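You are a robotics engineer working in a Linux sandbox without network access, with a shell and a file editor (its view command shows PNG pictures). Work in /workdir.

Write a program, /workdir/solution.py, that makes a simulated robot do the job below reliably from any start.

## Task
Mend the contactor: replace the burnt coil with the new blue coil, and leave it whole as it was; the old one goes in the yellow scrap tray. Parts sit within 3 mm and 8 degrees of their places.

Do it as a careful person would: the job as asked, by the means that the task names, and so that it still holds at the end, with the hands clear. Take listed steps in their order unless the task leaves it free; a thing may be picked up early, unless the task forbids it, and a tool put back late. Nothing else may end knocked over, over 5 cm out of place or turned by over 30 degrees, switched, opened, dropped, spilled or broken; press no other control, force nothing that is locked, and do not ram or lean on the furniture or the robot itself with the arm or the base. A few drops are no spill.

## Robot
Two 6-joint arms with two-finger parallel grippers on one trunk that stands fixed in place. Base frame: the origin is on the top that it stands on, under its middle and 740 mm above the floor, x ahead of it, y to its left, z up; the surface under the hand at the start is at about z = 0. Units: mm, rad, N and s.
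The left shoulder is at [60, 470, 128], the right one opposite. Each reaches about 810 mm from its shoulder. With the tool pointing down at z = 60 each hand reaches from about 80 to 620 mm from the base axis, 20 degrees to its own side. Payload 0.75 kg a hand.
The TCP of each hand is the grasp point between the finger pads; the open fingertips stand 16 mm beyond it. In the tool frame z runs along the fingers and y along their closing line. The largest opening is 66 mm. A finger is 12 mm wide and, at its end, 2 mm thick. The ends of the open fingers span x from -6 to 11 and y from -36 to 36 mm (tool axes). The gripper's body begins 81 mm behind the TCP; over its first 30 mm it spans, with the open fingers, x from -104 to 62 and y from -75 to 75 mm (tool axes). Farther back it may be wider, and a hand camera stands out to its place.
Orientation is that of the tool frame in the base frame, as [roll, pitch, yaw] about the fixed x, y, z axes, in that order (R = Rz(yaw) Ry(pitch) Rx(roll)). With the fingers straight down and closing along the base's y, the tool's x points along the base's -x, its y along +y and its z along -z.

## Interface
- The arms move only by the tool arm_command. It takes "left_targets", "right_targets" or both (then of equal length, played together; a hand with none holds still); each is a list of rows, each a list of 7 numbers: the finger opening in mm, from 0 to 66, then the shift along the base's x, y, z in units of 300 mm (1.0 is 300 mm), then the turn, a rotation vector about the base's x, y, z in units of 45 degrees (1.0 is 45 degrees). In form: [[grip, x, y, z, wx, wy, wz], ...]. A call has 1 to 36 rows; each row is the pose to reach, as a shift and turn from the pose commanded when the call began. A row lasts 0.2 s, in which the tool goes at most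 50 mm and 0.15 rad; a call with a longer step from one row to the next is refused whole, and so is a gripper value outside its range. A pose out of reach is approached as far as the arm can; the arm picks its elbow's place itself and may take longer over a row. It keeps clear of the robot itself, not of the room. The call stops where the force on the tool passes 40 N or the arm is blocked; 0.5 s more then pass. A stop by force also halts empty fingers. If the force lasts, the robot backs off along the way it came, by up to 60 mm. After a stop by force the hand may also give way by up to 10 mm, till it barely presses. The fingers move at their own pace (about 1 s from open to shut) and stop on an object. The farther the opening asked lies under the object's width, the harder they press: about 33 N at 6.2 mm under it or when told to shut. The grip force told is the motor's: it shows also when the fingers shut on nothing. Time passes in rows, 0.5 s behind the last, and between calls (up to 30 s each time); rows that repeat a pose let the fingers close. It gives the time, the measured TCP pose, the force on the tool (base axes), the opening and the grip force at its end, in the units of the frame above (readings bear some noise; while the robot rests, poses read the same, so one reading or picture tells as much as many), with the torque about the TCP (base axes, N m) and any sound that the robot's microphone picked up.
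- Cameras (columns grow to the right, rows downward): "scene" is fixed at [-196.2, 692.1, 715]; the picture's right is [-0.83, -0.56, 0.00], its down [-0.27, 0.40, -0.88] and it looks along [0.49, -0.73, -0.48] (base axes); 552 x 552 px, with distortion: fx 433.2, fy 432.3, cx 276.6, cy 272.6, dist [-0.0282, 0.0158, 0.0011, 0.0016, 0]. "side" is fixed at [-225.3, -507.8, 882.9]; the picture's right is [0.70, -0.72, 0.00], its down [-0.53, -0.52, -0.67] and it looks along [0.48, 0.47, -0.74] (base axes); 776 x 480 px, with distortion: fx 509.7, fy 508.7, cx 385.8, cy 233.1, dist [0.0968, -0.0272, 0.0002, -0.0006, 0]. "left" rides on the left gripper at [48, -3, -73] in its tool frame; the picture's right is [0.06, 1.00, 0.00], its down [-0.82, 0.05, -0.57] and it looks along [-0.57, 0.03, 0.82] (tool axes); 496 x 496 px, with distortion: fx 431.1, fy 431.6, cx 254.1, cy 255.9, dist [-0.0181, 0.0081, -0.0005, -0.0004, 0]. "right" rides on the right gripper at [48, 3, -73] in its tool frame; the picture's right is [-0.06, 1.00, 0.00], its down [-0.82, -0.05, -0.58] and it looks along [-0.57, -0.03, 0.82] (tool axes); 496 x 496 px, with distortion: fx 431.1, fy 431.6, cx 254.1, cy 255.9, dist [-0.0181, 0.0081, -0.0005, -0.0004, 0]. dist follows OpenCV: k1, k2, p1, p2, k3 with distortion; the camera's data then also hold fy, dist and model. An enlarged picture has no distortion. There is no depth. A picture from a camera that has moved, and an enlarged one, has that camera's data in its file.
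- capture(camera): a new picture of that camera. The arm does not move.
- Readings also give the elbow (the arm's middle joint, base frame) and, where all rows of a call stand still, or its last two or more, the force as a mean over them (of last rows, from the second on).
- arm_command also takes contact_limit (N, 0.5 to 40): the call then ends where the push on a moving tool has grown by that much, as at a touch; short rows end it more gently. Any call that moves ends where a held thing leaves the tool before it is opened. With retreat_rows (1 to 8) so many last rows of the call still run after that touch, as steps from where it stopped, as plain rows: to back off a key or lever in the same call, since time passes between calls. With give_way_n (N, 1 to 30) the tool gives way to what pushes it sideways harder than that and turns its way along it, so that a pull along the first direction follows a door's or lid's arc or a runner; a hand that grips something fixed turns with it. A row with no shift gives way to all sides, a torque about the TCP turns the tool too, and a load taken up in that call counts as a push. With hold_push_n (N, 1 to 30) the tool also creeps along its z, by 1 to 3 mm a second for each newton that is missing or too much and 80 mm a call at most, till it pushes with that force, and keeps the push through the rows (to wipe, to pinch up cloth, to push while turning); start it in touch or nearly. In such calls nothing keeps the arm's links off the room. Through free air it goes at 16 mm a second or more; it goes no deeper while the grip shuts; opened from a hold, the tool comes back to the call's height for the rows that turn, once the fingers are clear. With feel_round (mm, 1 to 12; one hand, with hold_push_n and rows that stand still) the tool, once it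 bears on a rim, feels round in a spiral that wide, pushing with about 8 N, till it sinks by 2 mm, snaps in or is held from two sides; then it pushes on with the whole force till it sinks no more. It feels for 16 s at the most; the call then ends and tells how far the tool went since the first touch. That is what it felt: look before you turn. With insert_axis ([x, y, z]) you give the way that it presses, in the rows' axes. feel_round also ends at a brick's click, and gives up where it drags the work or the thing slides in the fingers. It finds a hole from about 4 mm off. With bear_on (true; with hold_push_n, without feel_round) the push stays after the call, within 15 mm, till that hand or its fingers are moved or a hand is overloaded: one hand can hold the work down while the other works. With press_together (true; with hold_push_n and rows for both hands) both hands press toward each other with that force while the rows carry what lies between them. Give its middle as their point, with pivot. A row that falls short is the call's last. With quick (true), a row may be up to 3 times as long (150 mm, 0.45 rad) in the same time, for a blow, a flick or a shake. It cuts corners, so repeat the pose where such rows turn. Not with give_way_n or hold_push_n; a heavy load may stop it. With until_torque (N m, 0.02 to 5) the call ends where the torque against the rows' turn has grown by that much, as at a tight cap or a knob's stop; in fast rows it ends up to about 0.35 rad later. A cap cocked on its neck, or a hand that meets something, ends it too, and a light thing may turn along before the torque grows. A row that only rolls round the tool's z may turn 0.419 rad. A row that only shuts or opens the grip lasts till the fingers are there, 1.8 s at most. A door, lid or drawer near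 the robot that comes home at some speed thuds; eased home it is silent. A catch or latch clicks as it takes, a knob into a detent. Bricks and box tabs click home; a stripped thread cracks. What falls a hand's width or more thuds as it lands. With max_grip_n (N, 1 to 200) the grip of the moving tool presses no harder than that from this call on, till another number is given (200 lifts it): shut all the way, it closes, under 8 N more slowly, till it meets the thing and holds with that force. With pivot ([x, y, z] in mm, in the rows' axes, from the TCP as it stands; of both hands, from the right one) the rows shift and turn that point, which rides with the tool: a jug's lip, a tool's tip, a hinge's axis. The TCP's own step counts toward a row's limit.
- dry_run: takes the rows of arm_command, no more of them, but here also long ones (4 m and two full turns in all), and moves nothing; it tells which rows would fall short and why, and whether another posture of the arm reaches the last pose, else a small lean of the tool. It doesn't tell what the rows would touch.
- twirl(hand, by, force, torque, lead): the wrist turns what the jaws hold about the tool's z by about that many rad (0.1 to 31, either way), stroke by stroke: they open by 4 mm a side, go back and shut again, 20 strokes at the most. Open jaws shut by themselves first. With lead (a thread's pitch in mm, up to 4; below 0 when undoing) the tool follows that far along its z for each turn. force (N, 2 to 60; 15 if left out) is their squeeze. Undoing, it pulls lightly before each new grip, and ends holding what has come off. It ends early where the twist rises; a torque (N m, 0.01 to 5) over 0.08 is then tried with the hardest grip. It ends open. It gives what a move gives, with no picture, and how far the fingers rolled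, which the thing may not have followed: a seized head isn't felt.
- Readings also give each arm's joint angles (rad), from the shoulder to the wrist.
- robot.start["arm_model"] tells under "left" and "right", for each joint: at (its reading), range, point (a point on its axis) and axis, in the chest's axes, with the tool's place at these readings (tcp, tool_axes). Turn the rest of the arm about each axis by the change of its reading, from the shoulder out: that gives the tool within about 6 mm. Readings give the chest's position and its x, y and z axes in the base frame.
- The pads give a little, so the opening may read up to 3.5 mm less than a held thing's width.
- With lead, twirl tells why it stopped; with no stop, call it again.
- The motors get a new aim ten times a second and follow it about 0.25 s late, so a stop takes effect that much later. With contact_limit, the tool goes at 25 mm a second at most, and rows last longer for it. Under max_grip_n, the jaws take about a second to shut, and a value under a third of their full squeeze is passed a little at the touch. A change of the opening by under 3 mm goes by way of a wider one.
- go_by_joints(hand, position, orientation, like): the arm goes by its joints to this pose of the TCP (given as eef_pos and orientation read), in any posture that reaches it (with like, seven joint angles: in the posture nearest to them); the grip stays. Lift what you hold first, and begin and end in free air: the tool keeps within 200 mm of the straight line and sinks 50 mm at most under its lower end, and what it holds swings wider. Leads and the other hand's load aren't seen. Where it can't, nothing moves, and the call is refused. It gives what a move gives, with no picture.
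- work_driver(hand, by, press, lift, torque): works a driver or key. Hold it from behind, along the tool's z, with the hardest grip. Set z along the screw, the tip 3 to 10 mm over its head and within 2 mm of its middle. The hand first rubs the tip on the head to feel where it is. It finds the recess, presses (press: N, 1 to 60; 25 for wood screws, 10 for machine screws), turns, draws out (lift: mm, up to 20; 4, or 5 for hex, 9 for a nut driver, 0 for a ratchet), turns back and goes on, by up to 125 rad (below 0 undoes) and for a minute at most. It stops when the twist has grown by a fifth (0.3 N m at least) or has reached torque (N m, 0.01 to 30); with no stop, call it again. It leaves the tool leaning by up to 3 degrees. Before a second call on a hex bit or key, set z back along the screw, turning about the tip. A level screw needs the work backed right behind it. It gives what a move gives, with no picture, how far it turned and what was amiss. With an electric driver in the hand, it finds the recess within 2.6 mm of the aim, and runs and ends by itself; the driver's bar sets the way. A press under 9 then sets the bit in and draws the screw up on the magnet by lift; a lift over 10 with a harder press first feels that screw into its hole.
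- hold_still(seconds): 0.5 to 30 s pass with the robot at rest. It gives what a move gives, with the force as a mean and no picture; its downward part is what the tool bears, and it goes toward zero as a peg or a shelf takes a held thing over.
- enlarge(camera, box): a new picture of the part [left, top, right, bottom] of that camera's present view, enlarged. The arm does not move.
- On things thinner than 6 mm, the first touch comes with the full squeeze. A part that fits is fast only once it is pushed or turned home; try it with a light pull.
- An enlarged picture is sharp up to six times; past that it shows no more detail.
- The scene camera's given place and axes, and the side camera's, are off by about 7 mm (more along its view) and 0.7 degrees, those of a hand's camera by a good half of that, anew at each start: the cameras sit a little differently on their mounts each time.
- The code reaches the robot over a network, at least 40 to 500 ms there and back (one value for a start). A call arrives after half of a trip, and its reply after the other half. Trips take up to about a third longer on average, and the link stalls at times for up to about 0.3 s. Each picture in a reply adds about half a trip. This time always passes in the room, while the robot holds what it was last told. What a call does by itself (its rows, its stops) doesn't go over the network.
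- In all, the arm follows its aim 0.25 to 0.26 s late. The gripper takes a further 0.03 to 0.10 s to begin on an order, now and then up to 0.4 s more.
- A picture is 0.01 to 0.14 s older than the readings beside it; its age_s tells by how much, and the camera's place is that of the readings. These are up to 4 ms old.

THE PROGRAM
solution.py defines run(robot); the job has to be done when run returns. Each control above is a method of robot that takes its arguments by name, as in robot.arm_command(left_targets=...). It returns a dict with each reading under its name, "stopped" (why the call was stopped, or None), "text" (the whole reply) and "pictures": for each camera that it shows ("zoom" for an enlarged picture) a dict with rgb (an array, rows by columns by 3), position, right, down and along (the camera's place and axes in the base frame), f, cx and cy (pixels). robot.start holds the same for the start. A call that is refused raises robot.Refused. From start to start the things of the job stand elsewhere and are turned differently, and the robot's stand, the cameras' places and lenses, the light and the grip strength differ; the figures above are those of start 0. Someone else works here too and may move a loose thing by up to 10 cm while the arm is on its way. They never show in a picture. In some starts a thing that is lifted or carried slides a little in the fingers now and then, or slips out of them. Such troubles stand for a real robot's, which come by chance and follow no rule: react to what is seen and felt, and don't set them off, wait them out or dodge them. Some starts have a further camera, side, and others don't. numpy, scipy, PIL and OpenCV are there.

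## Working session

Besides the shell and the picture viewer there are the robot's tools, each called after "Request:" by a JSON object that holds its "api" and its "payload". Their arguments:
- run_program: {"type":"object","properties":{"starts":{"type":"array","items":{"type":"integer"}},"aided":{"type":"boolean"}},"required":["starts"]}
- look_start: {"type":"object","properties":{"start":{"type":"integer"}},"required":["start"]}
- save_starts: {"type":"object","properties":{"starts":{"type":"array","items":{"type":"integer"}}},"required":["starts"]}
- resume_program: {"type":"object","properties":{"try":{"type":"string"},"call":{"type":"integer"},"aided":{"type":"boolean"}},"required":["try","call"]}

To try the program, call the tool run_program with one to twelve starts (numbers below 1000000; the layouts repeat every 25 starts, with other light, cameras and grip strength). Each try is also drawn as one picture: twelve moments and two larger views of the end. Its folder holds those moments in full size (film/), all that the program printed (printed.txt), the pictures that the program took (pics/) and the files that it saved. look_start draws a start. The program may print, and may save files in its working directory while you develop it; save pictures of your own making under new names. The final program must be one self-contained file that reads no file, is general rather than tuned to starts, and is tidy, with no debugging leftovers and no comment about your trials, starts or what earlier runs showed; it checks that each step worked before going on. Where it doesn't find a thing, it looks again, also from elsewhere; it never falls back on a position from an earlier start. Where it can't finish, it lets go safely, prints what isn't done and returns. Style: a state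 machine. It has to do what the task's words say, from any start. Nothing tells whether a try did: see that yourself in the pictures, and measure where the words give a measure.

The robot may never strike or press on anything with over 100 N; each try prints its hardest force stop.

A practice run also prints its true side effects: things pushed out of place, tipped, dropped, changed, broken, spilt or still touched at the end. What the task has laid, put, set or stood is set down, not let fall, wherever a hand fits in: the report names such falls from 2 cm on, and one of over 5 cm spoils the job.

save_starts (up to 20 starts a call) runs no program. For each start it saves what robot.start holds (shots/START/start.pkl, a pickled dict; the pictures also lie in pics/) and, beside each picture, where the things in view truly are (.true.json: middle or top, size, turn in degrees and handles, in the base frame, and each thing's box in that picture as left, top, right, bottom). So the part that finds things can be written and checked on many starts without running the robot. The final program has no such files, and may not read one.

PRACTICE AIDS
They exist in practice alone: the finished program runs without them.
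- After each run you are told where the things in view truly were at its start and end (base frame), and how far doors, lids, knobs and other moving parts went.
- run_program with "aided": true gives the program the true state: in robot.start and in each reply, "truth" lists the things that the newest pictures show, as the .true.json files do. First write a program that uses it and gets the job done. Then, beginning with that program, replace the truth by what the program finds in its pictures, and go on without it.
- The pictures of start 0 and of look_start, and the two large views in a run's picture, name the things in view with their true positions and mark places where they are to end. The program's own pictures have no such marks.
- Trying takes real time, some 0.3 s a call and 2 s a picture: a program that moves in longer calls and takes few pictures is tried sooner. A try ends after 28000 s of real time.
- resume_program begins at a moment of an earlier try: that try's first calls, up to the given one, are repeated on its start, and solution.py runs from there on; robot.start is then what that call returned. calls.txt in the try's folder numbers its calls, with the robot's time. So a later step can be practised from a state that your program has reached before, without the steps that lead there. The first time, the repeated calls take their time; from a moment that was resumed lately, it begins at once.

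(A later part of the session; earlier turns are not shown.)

Request:
{"api": "run_program", "payload": {"starts": [105,106,107,108,109,110,111,112,113,114,115,116], "aided": true}}

```text
start 105: the program ran to its end; ended at 387 s after 267 calls; force stops 0; side effects: none; picture: runs/034_start105/film.png
truly, at the start (base frame, mm): new blue coil middle [311.0, 90.0, 13.0], turned 43.0 degrees; white coil retainer middle [250.0, -70.0, 51.0], turned -90.0 degrees; grey arc cover middle [250.0, -70.0, 90.0], turned -90.0 degrees; burnt coil middle [250.0, -70.0, 33.0], turned -90.0 degrees; scrap tray top [136.0, -283.0, 4.0], turned -114.0 degrees; insulating tape middle [495.0, -400.0, 10.0], turned 90.0 degrees; clear fuse cover middle [320.0, 210.0, 18.0], turned -90.0 degrees; leaflet middle [491.0, -106.0, 133.0], turned -89.0 degrees; green fuse middle [220.0, 225.0, 15.0], turned -90.0 degrees; marker pen middle [595.0, -470.0, 9.0], turned 115.0 degrees; clear fuse cover middle [320.0, 270.0, 18.0], turned -90.0 degrees; red fuse middle [220.0, 271.0, 15.0], turned -90.0 degrees; yellow scrap tray middle [136.0, -283.0, 15.0], turned -114.0 degrees; green fuse middle [220.0, 317.0, 15.0], turned -90.0 degrees; clear fuse cover middle [320.0, 330.0, 18.0], turned -90.0 degrees
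truly, at the end (base frame, mm): new blue coil middle [250.0, -70.0, 33.0], turned 90.0 degrees; white coil retainer middle [250.0, -70.0, 51.0], turned -90.0 degrees; red armature middle [250.0, -69.0, 72.0], turned -90.0 degrees; grey arc cover middle [250.0, -70.0, 90.0], turned -90.0 degrees; burnt coil middle [138.0, -283.0, 17.0], turned -83.0 degrees; scrap tray top [136.0, -283.0, 4.0], turned -114.0 degrees; clear fuse cover middle [320.0, 330.0, 18.0], turned -90.0 degrees; clear fuse cover middle [320.0, 270.0, 18.0], turned -90.0 degrees; green fuse middle [220.0, 317.0, 15.0], turned -90.0 degrees; red fuse middle [220.0, 271.0, 15.0], turned -90.0 degrees; clear fuse cover middle [320.0, 210.0, 18.0], turned -90.0 degrees; green fuse middle [220.0, 225.0, 15.0], turned -90.0 degrees; insulating tape middle [495.0, -400.0, 10.0], turned 90.0 degrees; leaflet middle [554.0, 510.0, 133.0], turned -90.0 degrees; yellow scrap tray middle [136.0, -283.0, 15.0], turned -114.0 degrees; leaflet middle [491.0, -106.0, 133.0], turned -89.0 degrees
The contactor is mended and the burnt coil lies in the scrap tray.

start 106: the program ran to its end; ended at 359 s after 295 calls; force stops 0; side effects: none; picture: runs/034_start106/film.png
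truly, at the start (base frame, mm): new blue coil middle [310.0, 51.0, 13.0], turned -157.0 degrees; white coil retainer middle [250.0, -70.0, 51.0], turned -90.0 degrees; grey arc cover middle [250.0, -70.0, 90.0], turned -90.0 degrees; burnt coil middle [250.0, -70.0, 33.0], turned -90.0 degrees; scrap tray top [133.0, -291.0, 4.0], turned -101.0 degrees; leaflet middle [554.0, 510.0, 133.0], turned -90.0 degrees; clear fuse cover middle [320.0, 330.0, 18.0], turned -90.0 degrees; insulating tape middle [495.0, -400.0, 10.0], turned 90.0 degrees; clear fuse cover middle [320.0, 270.0, 18.0], turned -90.0 degrees; green fuse middle [220.0, 317.0, 15.0], turned -90.0 degrees; yellow scrap tray middle [133.0, -291.0, 15.0], turned -101.0 degrees; red fuse middle [220.0, 271.0, 15.0], turned -90.0 degrees; clear fuse cover middle [320.0, 210.0, 18.0], turned -90.0 degrees; marker pen middle [595.0, -470.0, 9.0], turned 115.0 degrees; leaflet middle [553.0, -68.0, 133.0], turned -94.0 degrees; green fuse middle [220.0, 225.0, 15.0], turned -90.0 degrees
truly, at the end (base frame, mm): new blue coil middle [250.0, -70.0, 33.0], turned 90.0 degrees; white coil retainer middle [249.0, -70.0, 51.0], turned -90.0 degrees; grey arc cover middle [250.0, -70.0, 90.0], turned -90.0 degrees; burnt coil middle [132.0, -292.0, 17.0], turned -101.0 degrees; scrap tray top [133.0, -291.0, 4.0], turned -101.0 degrees; clear fuse cover middle [320.0, 330.0, 18.0], turned -90.0 degrees; green fuse middle [220.0, 317.0, 15.0], turned -90.0 degrees; clear fuse cover middle [320.0, 270.0, 18.0], turned -90.0 degrees; red fuse middle [220.0, 271.0, 15.0], turned -90.0 degrees; clear fuse cover middle [320.0, 210.0, 18.0], turned -90.0 degrees; insulating tape middle [495.0, -400.0, 10.0],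 turned 90.0 degrees; green fuse middle [220.0, 225.0, 15.0], turned -90.0 degrees; leaflet middle [554.0, 510.0, 133.0], turned -90.0 degrees; yellow scrap tray middle [133.0, -291.0, 15.0], turned -101.0 degrees; marker pen middle [595.0, -470.0, 9.0], turned 115.0 degrees; leaflet middle [553.0, -68.0, 133.0], turned -94.0 degrees
GRASP: the fingers did not get the retainer
The contactor is mended and the burnt coil lies in the scrap tray.

start 107: the program ran to its end; ended at 405 s after 293 calls; force stops 0; side effects: none; picture: runs/034_start107/film.png
truly, at the start (base frame, mm): new blue coil middle [223.0, 127.0, 13.0], turned -9.0 degrees; white coil retainer middle [250.0, -20.0, 51.0], turned -90.0 degrees; grey arc cover middle [250.0, -20.0, 90.0], turned -90.0 degrees; burnt coil middle [250.0, -20.0, 33.0], turned -90.0 degrees; scrap tray top [126.0, -187.0, 4.0], turned -89.0 degrees; clear fuse cover middle [320.0, 260.0, 18.0], turned -90.0 degrees; leaflet middle [561.0, -37.0, 133.0], turned -101.0 degrees; yellow scrap tray middle [126.0, -187.0, 15.0], turned -89.0 degrees; green fuse middle [220.0, 275.0, 15.0], turned -90.0 degrees; clear fuse cover middle [320.0, 320.0, 18.0], turned -90.0 degrees; red fuse middle [220.0, 321.0, 15.0], turned -90.0 degrees; insulating tape middle [495.0, -350.0, 10.0], turned 90.0 degrees; clear fuse cover middle [320.0, 380.0, 18.0], turned -90.0 degrees; green fuse middle [220.0, 367.0, 15.0], turned -90.0 degrees
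truly, at the end (base frame, mm): new blue coil middle [249.0, -20.0, 33.0], turned -90.0 degrees; white coil retainer middle [250.0, -20.0, 51.0], turned -90.0 degrees; grey arc cover middle [250.0, -20.0, 90.0], turned -90.0 degrees; burnt coil middle [128.0, -184.0, 17.0], turned -89.0 degrees; scrap tray top [126.0, -187.0, 4.0], turned -89.0 degrees; clear fuse cover middle [320.0, 380.0, 18.0], turned -90.0 degrees; clear fuse cover middle [320.0, 320.0, 18.0], turned -90.0 degrees; green fuse middle [220.0, 367.0, 15.0], turned -90.0 degrees; red fuse middle [220.0, 321.0, 15.0], turned -90.0 degrees; clear fuse cover middle [320.0, 260.0, 18.0], turned -90.0 degrees; green fuse middle [220.0, 275.0, 15.0], turned -90.0 degrees; insulating tape middle [495.0, -350.0, 10.0], turned 90.0 degrees; leaflet middle [554.0, 560.0, 133.0], turned -90.0 degrees; yellow scrap tray middle [126.0, -187.0, 15.0], turned -89.0 degrees; marker pen middle [595.0, -420.0, 9.0], turned 115.0 degrees
PARK: the retainer slipped out of the fingers
The contactor is mended and the burnt coil lies in the scrap tray.

start 108: the program ran to its end; ended at 391 s after 266 calls; force stops 0; side effects: none; picture: runs/034_start108/film.png
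truly, at the start (base frame, mm): new blue coil middle [113.0, -33.0, 13.0], turned 64.0 degrees; white coil retainer middle [250.0, -70.0, 51.0], turned -90.0 degrees; red armature middle [250.0, -70.0, 72.0], turned -90.0 degrees; grey arc cover middle [250.0, -70.0, 90.0], turned -90.0 degrees; burnt coil middle [250.0, -70.0, 33.0], turned -90.0 degrees; scrap tray top [329.0, -310.0, 4.0], turned -56.0 degrees; yellow scrap tray middle [329.0, -310.0, 15.0], turned -56.0 degrees; clear fuse cover middle [320.0, 330.0, 18.0], turned -90.0 degrees; leaflet middle [554.0, 510.0, 133.0], turned -90.0 degrees; green fuse middle [220.0, 317.0, 15.0], turned -90.0 degrees; clear fuse cover middle [320.0, 270.0, 18.0], turned -90.0 degrees; red fuse middle [220.0, 271.0, 15.0], turned -90.0 degrees; clear fuse cover middle [320.0, 210.0, 18.0], turned -90.0 degrees; green fuse middle [220.0, 225.0, 15.0], turned -90.0 degrees; insulating tape middle [495.0, -400.0, 10.0], turned 90.0 degrees
truly, at the end (base frame, mm): new blue coil middle [251.0, -69.0, 33.0], turned -90.0 degrees; white coil retainer middle [249.0, -70.0, 51.0], turned -90.0 degrees; red armature middle [250.0, -70.0, 72.0], turned -90.0 degrees; grey arc cover middle [250.0, -70.0, 90.0], turned -90.0 degrees; burnt coil middle [329.0, -310.0, 17.0], turned -116.0 degrees; scrap tray top [329.0, -310.0, 4.0], turned -56.0 degrees; clear fuse cover middle [320.0, 330.0, 18.0], turned -90.0 degrees; yellow scrap tray middle [329.0, -310.0, 15.0], turned -56.0 degrees; green fuse middle [220.0, 317.0, 15.0], turned -90.0 degrees; clear fuse cover middle [320.0, 270.0, 18.0], turned -90.0 degrees; red fuse middle [220.0, 271.0, 15.0], turned -90.0 degrees; clear fuse cover middle [320.0, 210.0, 18.0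], turned -90.0 degrees; insulating tape middle [495.0, -400.0, 10.0], turned 90.0 degrees; green fuse middle [220.0, 225.0, 15.0], turned -90.0 degrees; leaflet middle [554.0, 510.0, 133.0], turned -90.0 degrees; marker pen middle [595.0, -470.0, 9.0], turned 115.0 degrees
The contactor is mended and the burnt coil lies in the scrap tray.

start 109: the program ran to its end; ended at 359 s after 267 calls; force stops 0; side effects: none; picture: runs/034_start109/film.png
truly, at the start (base frame, mm): new blue coil middle [62.0, 114.0, 13.0], turned -61.0 degrees; white coil retainer middle [250.0, -70.0, 51.0], turned -90.0 degrees; red armature middle [250.0, -70.0, 72.0], turned -90.0 degrees; grey arc cover middle [250.0, -70.0, 90.0], turned -90.0 degrees; burnt coil middle [250.0, -70.0, 33.0], turned -90.0 degrees; scrap tray top [189.0, -265.0, 4.0], turned -95.0 degrees; leaflet middle [554.0, 510.0, 133.0], turned -90.0 degrees; yellow scrap tray middle [189.0, -265.0, 15.0], turned -95.0 degrees; clear fuse cover middle [320.0, 330.0, 18.0], turned -90.0 degrees; clear fuse cover middle [320.0, 270.0, 18.0], turned -90.0 degrees; insulating tape middle [495.0, -400.0, 10.0], turned 90.0 degrees; green fuse middle [220.0, 317.0, 15.0], turned -90.0 degrees; red fuse middle [220.0, 271.0, 15.0], turned -90.0 degrees; clear fuse cover middle [320.0, 210.0, 18.0], turned -90.0 degrees; leaflet middle [543.0, -34.0, 133.0], turned -107.0 degrees; green fuse middle [220.0, 225.0, 15.0], turned -90.0 degrees
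truly, at the end (base frame, mm): new blue coil middle [249.0, -70.0, 33.0], turned -90.0 degrees; white coil retainer middle [250.0, -70.0, 51.0], turned -90.0 degrees; red armature middle [250.0, -69.0, 72.0], turned -90.0 degrees; grey arc cover middle [250.0, -70.0, 90.0], turned -90.0 degrees; burnt coil middle [191.0, -265.0, 17.0], turned -95.0 degrees; scrap tray top [189.0, -265.0, 4.0], turned -95.0 degrees; clear fuse cover middle [320.0, 330.0, 18.0], turned -90.0 degrees; clear fuse cover middle [320.0, 270.0, 18.0], turned -90.0 degrees; green fuse middle [220.0, 317.0, 15.0], turned -90.0 degrees; red fuse middle [220.0, 271.0, 15.0], turned -90.0 degrees; insulating tape middle [495.0, -400.0, 10.0], turned 90.0 degrees; clear fuse cover middle [320.0, 210.0, 18.0], turned -90.0 degrees; yellow scrap tray middle [189.0, -265.0, 15.0], turned -95.0 degrees; leaflet middle [554.0, 510.0, 133.0], turned -90.0 degrees; green fuse middle [220.0, 225.0, 15.0], turned -90.0 degrees; marker pen middle [595.0, -470.0, 9.0], turned 115.0 degrees
The contactor is mended and the burnt coil lies in the scrap tray.

start 110: the program ran to its end; ended at 404 s after 263 calls; force stops 0; side effects: none; picture: runs/034_start110/film.png
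truly, at the start (base frame, mm): new blue coil middle [244.0, 84.0, 13.0], turned 85.0 degrees; white coil retainer middle [250.0, -70.0, 51.0], turned -90.0 degrees; red armature middle [250.0, -70.0, 72.0], turned -90.0 degrees; grey arc cover middle [250.0, -70.0, 90.0], turned -90.0 degrees; burnt coil middle [250.0, -70.0, 33.0], turned -90.0 degrees; scrap tray top [192.0, -307.0, 4.0], turned -118.0 degrees; leaflet middle [497.0, -72.0, 133.0], turned -91.0 degrees; clear fuse cover middle [320.0, 210.0, 18.0], turned -90.0 degrees; green fuse middle [220.0, 225.0, 15.0], turned -90.0 degrees; yellow scrap tray middle [192.0, -307.0, 15.0], turned -118.0 degrees; clear fuse cover middle [320.0, 270.0, 18.0], turned -90.0 degrees; red fuse middle [220.0, 271.0, 15.0], turned -90.0 degrees; green fuse middle [220.0, 317.0, 15.0], turned -90.0 degrees; clear fuse cover middle [320.0, 330.0, 18.0], turned -90.0 degrees; insulating tape middle [495.0, -400.0, 10.0], turned 90.0 degrees
truly, at the end (base frame, mm): new blue coil middle [250.0, -70.0, 33.0], turned 90.0 degrees; white coil retainer middle [249.0, -70.0, 51.0], turned -90.0 degrees; red armature middle [250.0, -70.0, 72.0], turned -90.0 degrees; grey arc cover middle [250.0, -70.0, 90.0], turned -90.0 degrees; burnt coil middle [193.0, -309.0, 17.0], turned -117.0 degrees; scrap tray top [192.0, -307.0, 4.0], turned -118.0 degrees; clear fuse cover middle [320.0, 330.0, 18.0], turned -90.0 degrees; green fuse middle [220.0, 317.0, 15.0], turned -90.0 degrees; clear fuse cover middle [320.0, 270.0, 18.0], turned -90.0 degrees; red fuse middle [220.0, 271.0, 15.0], turned -90.0 degrees; yellow scrap tray middle [192.0, -307.0, 15.0], turned -118.0 degrees; insulating tape middle [495.0, -400.0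, 10.0], turned 90.0 degrees; clear fuse cover middle [320.0, 210.0, 18.0], turned -90.0 degrees; green fuse middle [220.0, 225.0, 15.0], turned -90.0 degrees; leaflet middle [554.0, 510.0, 133.0], turned -90.0 degrees; marker pen middle [595.0, -470.0, 9.0], turned 115.0 degrees
The contactor is mended and the burnt coil lies in the scrap tray.

start 111: the program ran to its end; ended at 381 s after 237 calls; force stops 0; side effects: none; picture: runs/034_start111/film.png
truly, at the start (base frame, mm): new blue coil middle [130.0, -122.0, 13.0], turned 72.0 degrees; white coil retainer middle [250.0, -70.0, 51.0], turned -90.0 degrees; grey arc cover middle [250.0, -70.0, 90.0], turned -90.0 degrees; burnt coil middle [250.0, -70.0, 33.0], turned -90.0 degrees; scrap tray top [310.0, -315.0, 4.0], turned -89.0 degrees; leaflet middle [554.0, 510.0, 133.0], turned -90.0 degrees; yellow scrap tray middle [310.0, -315.0, 15.0], turned -89.0 degrees; clear fuse cover middle [320.0, 330.0, 18.0], turned -90.0 degrees; insulating tape middle [495.0, -400.0, 10.0], turned 90.0 degrees; clear fuse cover middle [320.0, 270.0, 18.0], turned -90.0 degrees; green fuse middle [220.0, 317.0, 15.0], turned -90.0 degrees; red fuse middle [220.0, 271.0, 15.0], turned -90.0 degrees; clear fuse cover middle [320.0, 210.0, 18.0], turned -90.0 degrees; marker pen middle [595.0, -470.0, 9.0], turned 115.0 degrees; green fuse middle [220.0, 225.0, 15.0], turned -90.0 degrees
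truly, at the end (base frame, mm): new blue coil middle [250.0, -69.0, 33.0], turned 90.0 degrees; white coil retainer middle [250.0, -70.0, 51.0], turned -90.0 degrees; grey arc cover middle [250.0, -70.0, 90.0], turned -90.0 degrees; burnt coil middle [313.0, -312.0, 17.0], turned -120.0 degrees; scrap tray top [310.0, -315.0, 4.0], turned -89.0 degrees; clear fuse cover middle [320.0, 330.0, 18.0], turned -90.0 degrees; yellow scrap tray middle [310.0, -315.0, 15.0], turned -89.0 degrees; green fuse middle [220.0, 317.0, 15.0], turned -90.0 degrees; clear fuse cover middle [320.0, 270.0, 18.0], turned -90.0 degrees; red fuse middle [220.0, 271.0, 15.0], turned -90.0 degrees; clear fuse cover middle [320.0, 210.0, 18.0], turned -90.0 degrees; green fuse middle [220.0, 225.0, 15.0], turned -90.0 degrees; insulating tape middle [495.0, -400.0, 10.0], turned 90.0 degrees; leaflet middle [554.0, 510.0, 133.0], turned -90.0 degrees; marker pen middle [595.0, -470.0, 9.0], turned 115.0 degrees
The contactor is mended and the burnt coil lies in the scrap tray.

start 112: the program ran to its end; ended at 332 s after 250 calls; force stops 0; side effects: none; picture: runs/034_start112/film.png
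truly, at the start (base frame, mm): new blue coil middle [359.0, -85.0, 13.0], turned 78.0 degrees; white coil retainer middle [250.0, -20.0, 51.0], turned -90.0 degrees; red armature middle [250.0, -20.0, 72.0], turned -90.0 degrees; grey arc cover middle [250.0, -20.0, 90.0], turned -90.0 degrees; burnt coil middle [250.0, -20.0, 33.0], turned -90.0 degrees; scrap tray top [204.0, -217.0, 4.0], turned -90.0 degrees; leaflet middle [523.0, -55.0, 133.0], turned -84.0 degrees; yellow scrap tray middle [204.0, -217.0, 15.0], turned -90.0 degrees; clear fuse cover middle [320.0, 260.0, 18.0], turned -90.0 degrees; green fuse middle [220.0, 275.0, 15.0], turned -90.0 degrees; clear fuse cover middle [320.0, 320.0, 18.0], turned -90.0 degrees; red fuse middle [220.0, 321.0, 15.0], turned -90.0 degrees; insulating tape middle [495.0, -350.0, 10.0], turned 90.0 degrees; clear fuse cover middle [320.0, 380.0, 18.0], turned -90.0 degrees
truly, at the end (base frame, mm): new blue coil middle [250.0, -19.0, 33.0], turned 90.0 degrees; white coil retainer middle [250.0, -20.0, 51.0], turned -90.0 degrees; red armature middle [250.0, -19.0, 72.0], turned -90.0 degrees; grey arc cover middle [250.0, -20.0, 90.0], turned -90.0 degrees; burnt coil middle [206.0, -215.0, 17.0], turned -90.0 degrees; scrap tray top [204.0, -217.0, 4.0], turned -90.0 degrees; clear fuse cover middle [320.0, 380.0, 18.0], turned -90.0 degrees; clear fuse cover middle [320.0, 320.0, 18.0], turned -90.0 degrees; red fuse middle [220.0, 321.0, 15.0], turned -90.0 degrees; clear fuse cover middle [320.0, 260.0, 18.0], turned -90.0 degrees; green fuse middle [220.0, 275.0, 15.0], turned -90.0 degrees; insulating tape middle [495.0, -350.0, 10.0], turned 90.0 degrees; yellow scrap tray middle [204.0, -217.0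, 15.0], turned -90.0 degrees; leaflet middle [553.0, 560.0, 133.0], turned -90.0 degrees; marker pen middle [595.0, -420.0, 9.0], turned 115.0 degrees; leaflet middle [523.0, -55.0, 133.0], turned -84.0 degrees
The contactor is mended and the burnt coil lies in the scrap tray.

start 113: the program ran to its end; ended at 396 s after 250 calls; force stops 0; side effects: none; picture: runs/034_start113/film.png
truly, at the start (base frame, mm): new blue coil middle [101.0, -61.0, 13.0], turned 16.0 degrees; white coil retainer middle [250.0, -70.0, 51.0], turned -90.0 degrees; grey arc cover middle [250.0, -70.0, 90.0], turned -90.0 degrees; burnt coil middle [250.0, -70.0, 33.0], turned -90.0 degrees; scrap tray top [267.0, -281.0, 4.0], turned -124.0 degrees; leaflet middle [554.0, 510.0, 133.0], turned -90.0 degrees; insulating tape middle [495.0, -400.0, 10.0], turned 90.0 degrees; clear fuse cover middle [320.0, 330.0, 18.0], turned -90.0 degrees; yellow scrap tray middle [267.0, -281.0, 15.0], turned -124.0 degrees; clear fuse cover middle [320.0, 270.0, 18.0], turned -90.0 degrees; marker pen middle [595.0, -470.0, 9.0], turned 115.0 degrees; leaflet middle [536.0, -116.0, 133.0], turned -87.0 degrees; green fuse middle [220.0, 317.0, 15.0], turned -90.0 degrees; red fuse middle [220.0, 271.0, 15.0], turned -90.0 degrees; clear fuse cover middle [320.0, 210.0, 18.0], turned -90.0 degrees; green fuse middle [220.0, 225.0, 15.0], turned -90.0 degrees
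truly, at the end (base frame, mm): new blue coil middle [251.0, -70.0, 33.0], turned 90.0 degrees; white coil retainer middle [251.0, -70.0, 51.0], turned -90.0 degrees; grey arc cover middle [250.0, -70.0, 90.0], turned -90.0 degrees; burnt coil middle [267.0, -281.0, 17.0], turned -123.0 degrees; scrap tray top [267.0, -281.0, 4.0], turned -124.0 degrees; clear fuse cover middle [320.0, 330.0, 18.0], turned -90.0 degrees; green fuse middle [220.0, 317.0, 15.0], turned -90.0 degrees; clear fuse cover middle [320.0, 270.0, 18.0], turned -90.0 degrees; yellow scrap tray middle [267.0, -281.0, 15.0], turned -124.0 degrees; red fuse middle [220.0, 271.0, 15.0], turned -90.0 degrees; clear fuse cover middle [320.0, 210.0, 18.0], turned -90.0 degrees; insulating tape middle [495.0, -400.0, 10.0], turned 90.0 degrees; green fuse middle [220.0, 225.0, 15.0], turned -90.0 degrees; leaflet middle [554.0, 510.0, 133.0], turned -90.0 degrees; marker pen middle [595.0, -470.0, 9.0], turned 115.0 degrees; leaflet middle [536.0, -116.0, 133.0], turned -87.0 degrees
The contactor is mended and the burnt coil lies in the scrap tray.

start 114: the program ran to its end; ended at 391 s after 272 calls; force stops 0; side effects: none; picture: runs/034_start114/film.png
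truly, at the start (base frame, mm): new blue coil middle [283.0, 56.0, 13.0], turned -98.0 degrees; white coil retainer middle [250.0, -70.0, 51.0], turned -90.0 degrees; red armature middle [250.0, -70.0, 72.0], turned -90.0 degrees; grey arc cover middle [250.0, -70.0, 90.0], turned -90.0 degrees; burnt coil middle [250.0, -70.0, 33.0], turned -90.0 degrees; scrap tray top [186.0, -313.0, 4.0], turned -56.0 degrees; leaflet middle [502.0, -63.0, 133.0], turned -75.0 degrees; clear fuse cover middle [320.0, 210.0, 18.0], turned -90.0 degrees; yellow scrap tray middle [186.0, -313.0, 15.0], turned -56.0 degrees; green fuse middle [220.0, 225.0, 15.0], turned -90.0 degrees; clear fuse cover middle [320.0, 270.0, 18.0], turned -90.0 degrees; red fuse middle [220.0, 271.0, 15.0], turned -90.0 degrees; green fuse middle [220.0, 317.0, 15.0], turned -90.0 degrees; clear fuse cover middle [320.0, 330.0, 18.0], turned -90.0 degrees; insulating tape middle [495.0, -400.0, 10.0], turned 90.0 degrees
truly, at the end (base frame, mm): new blue coil middle [249.0, -70.0, 33.0], turned -90.0 degrees; white coil retainer middle [250.0, -69.0, 51.0], turned -90.0 degrees; red armature middle [251.0, -69.0, 72.0], turned -90.0 degrees; grey arc cover middle [250.0, -70.0, 90.0], turned -90.0 degrees; burnt coil middle [185.0, -315.0, 17.0], turned -115.0 degrees; scrap tray top [186.0, -313.0, 4.0], turned -56.0 degrees; clear fuse cover middle [320.0, 330.0, 18.0], turned -90.0 degrees; green fuse middle [220.0, 317.0, 15.0], turned -90.0 degrees; clear fuse cover middle [320.0, 270.0, 18.0], turned -90.0 degrees; red fuse middle [220.0, 271.0, 15.0], turned -90.0 degrees; yellow scrap tray middle [186.0, -313.0, 15.0], turned -56.0 degrees; clear fuse cover middle [320.0, 210.0, 18.0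], turned -90.0 degrees; green fuse middle [220.0, 225.0, 15.0], turned -90.0 degrees; insulating tape middle [495.0, -400.0, 10.0], turned 90.0 degrees; leaflet middle [554.0, 510.0, 133.0], turned -90.0 degrees; marker pen middle [595.0, -470.0, 9.0], turned 115.0 degrees
The contactor is mended and the burnt coil lies in the scrap tray.

start 115: the program ran to its end; ended at 290 s after 233 calls; force stops 0; side effects: none; picture: runs/034_start115/film.png
truly, at the start (base frame, mm): new blue coil middle [152.0, 4.0, 13.0], turned -86.0 degrees; white coil retainer middle [250.0, -70.0, 51.0], turned -90.0 degrees; grey arc cover middle [250.0, -70.0, 90.0], turned -90.0 degrees; burnt coil middle [250.0, -70.0, 33.0], turned -90.0 degrees; scrap tray top [267.0, -311.0, 4.0], turned -102.0 degrees; yellow scrap tray middle [267.0, -311.0, 15.0], turned -102.0 degrees; clear fuse cover middle [320.0, 210.0, 18.0], turned -90.0 degrees; leaflet middle [546.0, -47.0, 133.0], turned -91.0 degrees; green fuse middle [220.0, 225.0, 15.0], turned -90.0 degrees; insulating tape middle [495.0, -400.0, 10.0], turned 90.0 degrees; clear fuse cover middle [320.0, 270.0, 18.0], turned -90.0 degrees; red fuse middle [220.0, 271.0, 15.0], turned -90.0 degrees; green fuse middle [220.0, 317.0, 15.0], turned -90.0 degrees; clear fuse cover middle [320.0, 330.0, 18.0], turned -90.0 degrees; marker pen middle [595.0, -470.0, 9.0], turned 115.0 degrees
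truly, at the end (base frame, mm): new blue coil middle [250.0, -69.0, 33.0], turned -90.0 degrees; white coil retainer middle [250.0, -70.0, 51.0], turned -91.0 degrees; grey arc cover middle [250.0, -70.0, 90.0], turned -90.0 degrees; burnt coil middle [268.0, -314.0, 17.0], turned -100.0 degrees; scrap tray top [267.0, -311.0, 4.0], turned -102.0 degrees; clear fuse cover middle [320.0, 330.0, 18.0], turned -90.0 degrees; yellow scrap tray middle [267.0, -311.0, 15.0], turned -102.0 degrees; green fuse middle [220.0, 317.0, 15.0], turned -90.0 degrees; clear fuse cover middle [320.0, 270.0, 18.0], turned -90.0 degrees; red fuse middle [220.0, 271.0, 15.0], turned -90.0 degrees; insulating tape middle [495.0, -400.0, 10.0], turned 90.0 degrees; clear fuse cover middle [320.0, 210.0, 18.0], turned -90.0 degrees; green fuse middle [220.0, 225.0, 15.0], turned -90.0 degrees; leaflet middle [554.0, 510.0, 133.0], turned -90.0 degrees; marker pen middle [595.0, -470.0, 9.0], turned 115.0 degrees; leaflet middle [546.0, -47.0, 133.0], turned -91.0 degrees
The contactor is mended and the burnt coil lies in the scrap tray.

start 116: the program ran to its end; ended at 338 s after 251 calls; force stops 0; side effects: none; picture: runs/034_start116/film.png
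truly, at the start (base frame, mm): new blue coil middle [148.0, -111.0, 13.0], turned 143.0 degrees; white coil retainer middle [250.0, -120.0, 51.0], turned -90.0 degrees; red armature middle [250.0, -120.0, 72.0], turned -90.0 degrees; grey arc cover middle [250.0, -120.0, 90.0], turned -90.0 degrees; burnt coil middle [250.0, -120.0, 33.0], turned -90.0 degrees; scrap tray top [145.0, -253.0, 4.0], turned -123.0 degrees; leaflet middle [554.0, 460.0, 133.0], turned -90.0 degrees; insulating tape middle [495.0, -450.0, 10.0], turned 90.0 degrees; clear fuse cover middle [320.0, 280.0, 18.0], turned -90.0 degrees; marker pen middle [595.0, -520.0, 9.0], turned 115.0 degrees; clear fuse cover middle [320.0, 220.0, 18.0], turned -90.0 degrees; green fuse middle [220.0, 267.0, 15.0], turned -90.0 degrees; leaflet middle [543.0, -131.0, 133.0], turned -102.0 degrees; yellow scrap tray middle [145.0, -253.0, 15.0], turned -123.0 degrees; red fuse middle [220.0, 221.0, 15.0], turned -90.0 degrees; clear fuse cover middle [320.0, 160.0, 18.0], turned -90.0 degrees
truly, at the end (base frame, mm): new blue coil middle [250.0, -120.0, 33.0], turned -90.0 degrees; white coil retainer middle [250.0, -120.0, 51.0], turned -90.0 degrees; red armature middle [250.0, -119.0, 72.0], turned -90.0 degrees; grey arc cover middle [250.0, -120.0, 90.0], turned -90.0 degrees; burnt coil middle [145.0, -253.0, 17.0], turned -91.0 degrees; scrap tray top [145.0, -253.0, 4.0], turned -123.0 degrees; clear fuse cover middle [320.0, 280.0, 18.0], turned -90.0 degrees; green fuse middle [220.0, 267.0, 15.0], turned -90.0 degrees; clear fuse cover middle [320.0, 220.0, 18.0], turned -90.0 degrees; leaflet middle [554.0, 460.0, 133.0], turned -90.0 degrees; red fuse middle [220.0, 221.0, 15.0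], turned -90.0 degrees; insulating tape middle [495.0, -450.0, 10.0], turned 90.0 degrees; yellow scrap tray middle [145.0, -253.0, 15.0], turned -123.0 degrees; clear fuse cover middle [320.0, 160.0, 18.0], turned -90.0 degrees; green fuse middle [220.0, 175.0, 15.0], turned -90.0 degrees; marker pen middle [595.0, -520.0, 9.0], turned 115.0 degrees
GRASP: the new coil is no longer under the hand
The contactor is mended and the burnt coil lies in the scrap tray.
```

```bash
cd /workdir; grep -n -B22 -A22 "did not get" runs/034_start106/trace.txt | cut -c1-190; for s in 105 108 110 111 113; do tail -1 runs/034_start$s/trace.txt; echo; done
```

```text
142- 120.9  r #85 cmd n2 g66 (360.0 -188.0 45.8 y-89.5 t1.1) o66.2 F [ 0.8  0.1 -2.6]   
143- 120.9 == CHECK armature
144- 121.9  r #86 cmd n2 g66 (359.4 -188.5 65.4 y-89.6 t1.1) o66.2 F [ 0.4 -0.2 -2.9]   
145- 123.1  r #87 cmd n3 g66 (359.9 -220.7 91.8 y-89.5 t0.3) o66.2 F [3.5 3.8 0.1]   
146- 123.1       TRUE red armature [363.0, -190.0, 12.0] -90.0 0
147- 123.1    v26 housing 0.89/166 (247.1 -69.7 0.1 y-89.9 t0.1) d 0.9 0.1 m0
148- 123.1    v26 armature 0.94/259 (359.8 -188.9 0.5 y-89.3 t0.0) d 0.6 0.3 m0
149- 123.1 == AIM retainer
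150- 123.1 == FIND retainer
151- 125.4  r #89 cmd n7 g66 (251.7 -98.5 137.0 y-89.7 t1.4) o66.2 F [-2.1 -3.9 -1.6]   
152- 126.2  r #90 cmd n1 g66 (247.1 -96.9 124.0 y-90.1 t0.9) o66.2 F [-0.5 -0.7  0.9]   
153- 126.2    v27 housing 0.90/488 (245.9 -70.3 -0.1 y-89.8 t0.2) d 0.5 0.2 m1
154- 126.2    v27 retainer 0.93/130 (246.2 -70.2 46.2 y-89.6 t0.0) d 0.4 0.2 m0
155- 126.2 == GRASP retainer
156- 127.8  r #92 cmd n4 g66 (243.9 -68.4 82.1 y-89.3 t0.5) o66.2 F [-2.1 -5.  -0.1]   
157- 127.8    v28 housing 0.93/388 (246.1 -69.8 0.0 y-89.9 t0.1) d 0.2 0.1 m0
158- 127.8    v28 retainer 0.92/140 (246.2 -70.1 46.0 y-89.8 t0.0) d 0.3 0.0 m0
159- 129.5  r #94 cmd n4 g66 (245.7 -65.2 67.5 y-89.7 t0.4) o66.2 F [0.8 0.9 1.2] cont=20  
160- 130.3  r #95 cmd n1 g66 (246.1 -67.0 63.4 y-90.0 t0.4) o66.2 F [0.2 1.1 2. ]   
161- 130.3    v29 housing 0.89/387 (246.4 -69.8 0.1 y-89.8 t0.1) d 0.2 0.1 m0
162- 130.3    v29 retainer 0.91/140 (246.2 -70.0 45.8 y-89.9 t0.0) d 0.3 0.0 m0
163- 132.5  r #97 cmd n2 g0 (245.9 -68.2 60.6 y-90.0 t0.3) o43.5 F [-1.6 -2.9  0.4]   
164: 132.5 !! Setback('the fingers did not get the retainer')
165- 132.5 == RECOVER retainer
166- 133.8  r #98 cmd n2 g66 (245.9 -68.2 60.6 y-90.1 t0.3) o65.9 F [-0.6 -1.9  0.7]   
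167- 135.5  r #99 cmd n5 g66 (245.9 -67.6 89.2 y-90.1 t0.9) o65.9 F [ 0.6  0.8 -2.6]   
168- 136.5  l #100 cmd n2 g66 (309.8 399.5 227.2 y-179.9 t0.3) o65.9 F [-2.  1. -2.]   
169- 136.5 == AIM retainer
170- 136.5 == FIND retainer
171- 137.7  r #101 cmd n3 g66 (246.7 -66.1 117.1 y-90.1 t0.6) o65.9 F [-0.2  1.5 -3. ]   
172- 138.9  r #102 cmd n3 g66 (248.1 -95.8 133.8 y-89.9 t0.1) o65.9 F [2.  5.4 1.3]   
173- 138.9       TRUE white coil retainer [249.0, -70.0, 51.0] -90.0 0
174- 138.9       TRUE burnt coil [249.0, -70.0, 33.0] -90.0 0
175- 138.9    v30 housing 0.89/480 (246.3 -69.8 0.2 y-89.8 t0.0) d 0.2 0.1 m0
176- 138.9    v30 retainer 0.95/140 (245.7 -70.1 46.3 y-89.9 t0.0) d 0.7 0.0 m0
177- 138.9 == GRASP retainer
178- 140.6  r #104 cmd n4 g66 (243.7 -71.0 82.8 y-89.9 t0.2) o65.9 F [-1.3 -3.3  1. ]   
179- 141.3  r #105 cmd n1 g66 (246.4 -65.3 83.5 y-89.9 t0.4) o65.9 F [-1.8 -5.1 -0.9]   
180- 141.3    v31 housing 0.96/361 (246.3 -69.9 -0.2 y-89.9 t0.0) d 0.3 0.1 m0
181- 141.3    v31 retainer 0.92/140 (245.8 -70.0 46.0 y-89.9 t0.0) d 0.6 0.1 m0
182- 143.1  r #107 cmd n4 g66 (245.5 -65.5 66.9 y-89.8 t0.3) o65.9 F [-1.   0.9  2.3] cont=20  
183- 143.8  r #108 cmd n1 g66 (245.8 -66.2 65.4 y-89.6 t0.2) o65.9 F [-0.2 -0.1  2. ]   
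184- 143.8    v32 housing 0.91/368 (246.3 -69.9 0.4 y-89.8 t0.0) d 0.5 0.0 m1
185- 143.8    v32 retainer 0.92/140 (245.8 -70.0 45.9 y-89.9 t0.0) d 0.6 0.1 m0
186- 145.9  r #110 cmd n2 g0 (246.5 -67.2 63.9 y-89.8 t0.2) o34.6 F [1.  1.7 8. ]   
 387.1 cpu 64 pictures 87
 391.0 cpu 47 pictures 86
 403.8 cpu 50 pictures 85
 381.2 cpu 49 pictures 81
 395.7 cpu 51 pictures 86
```

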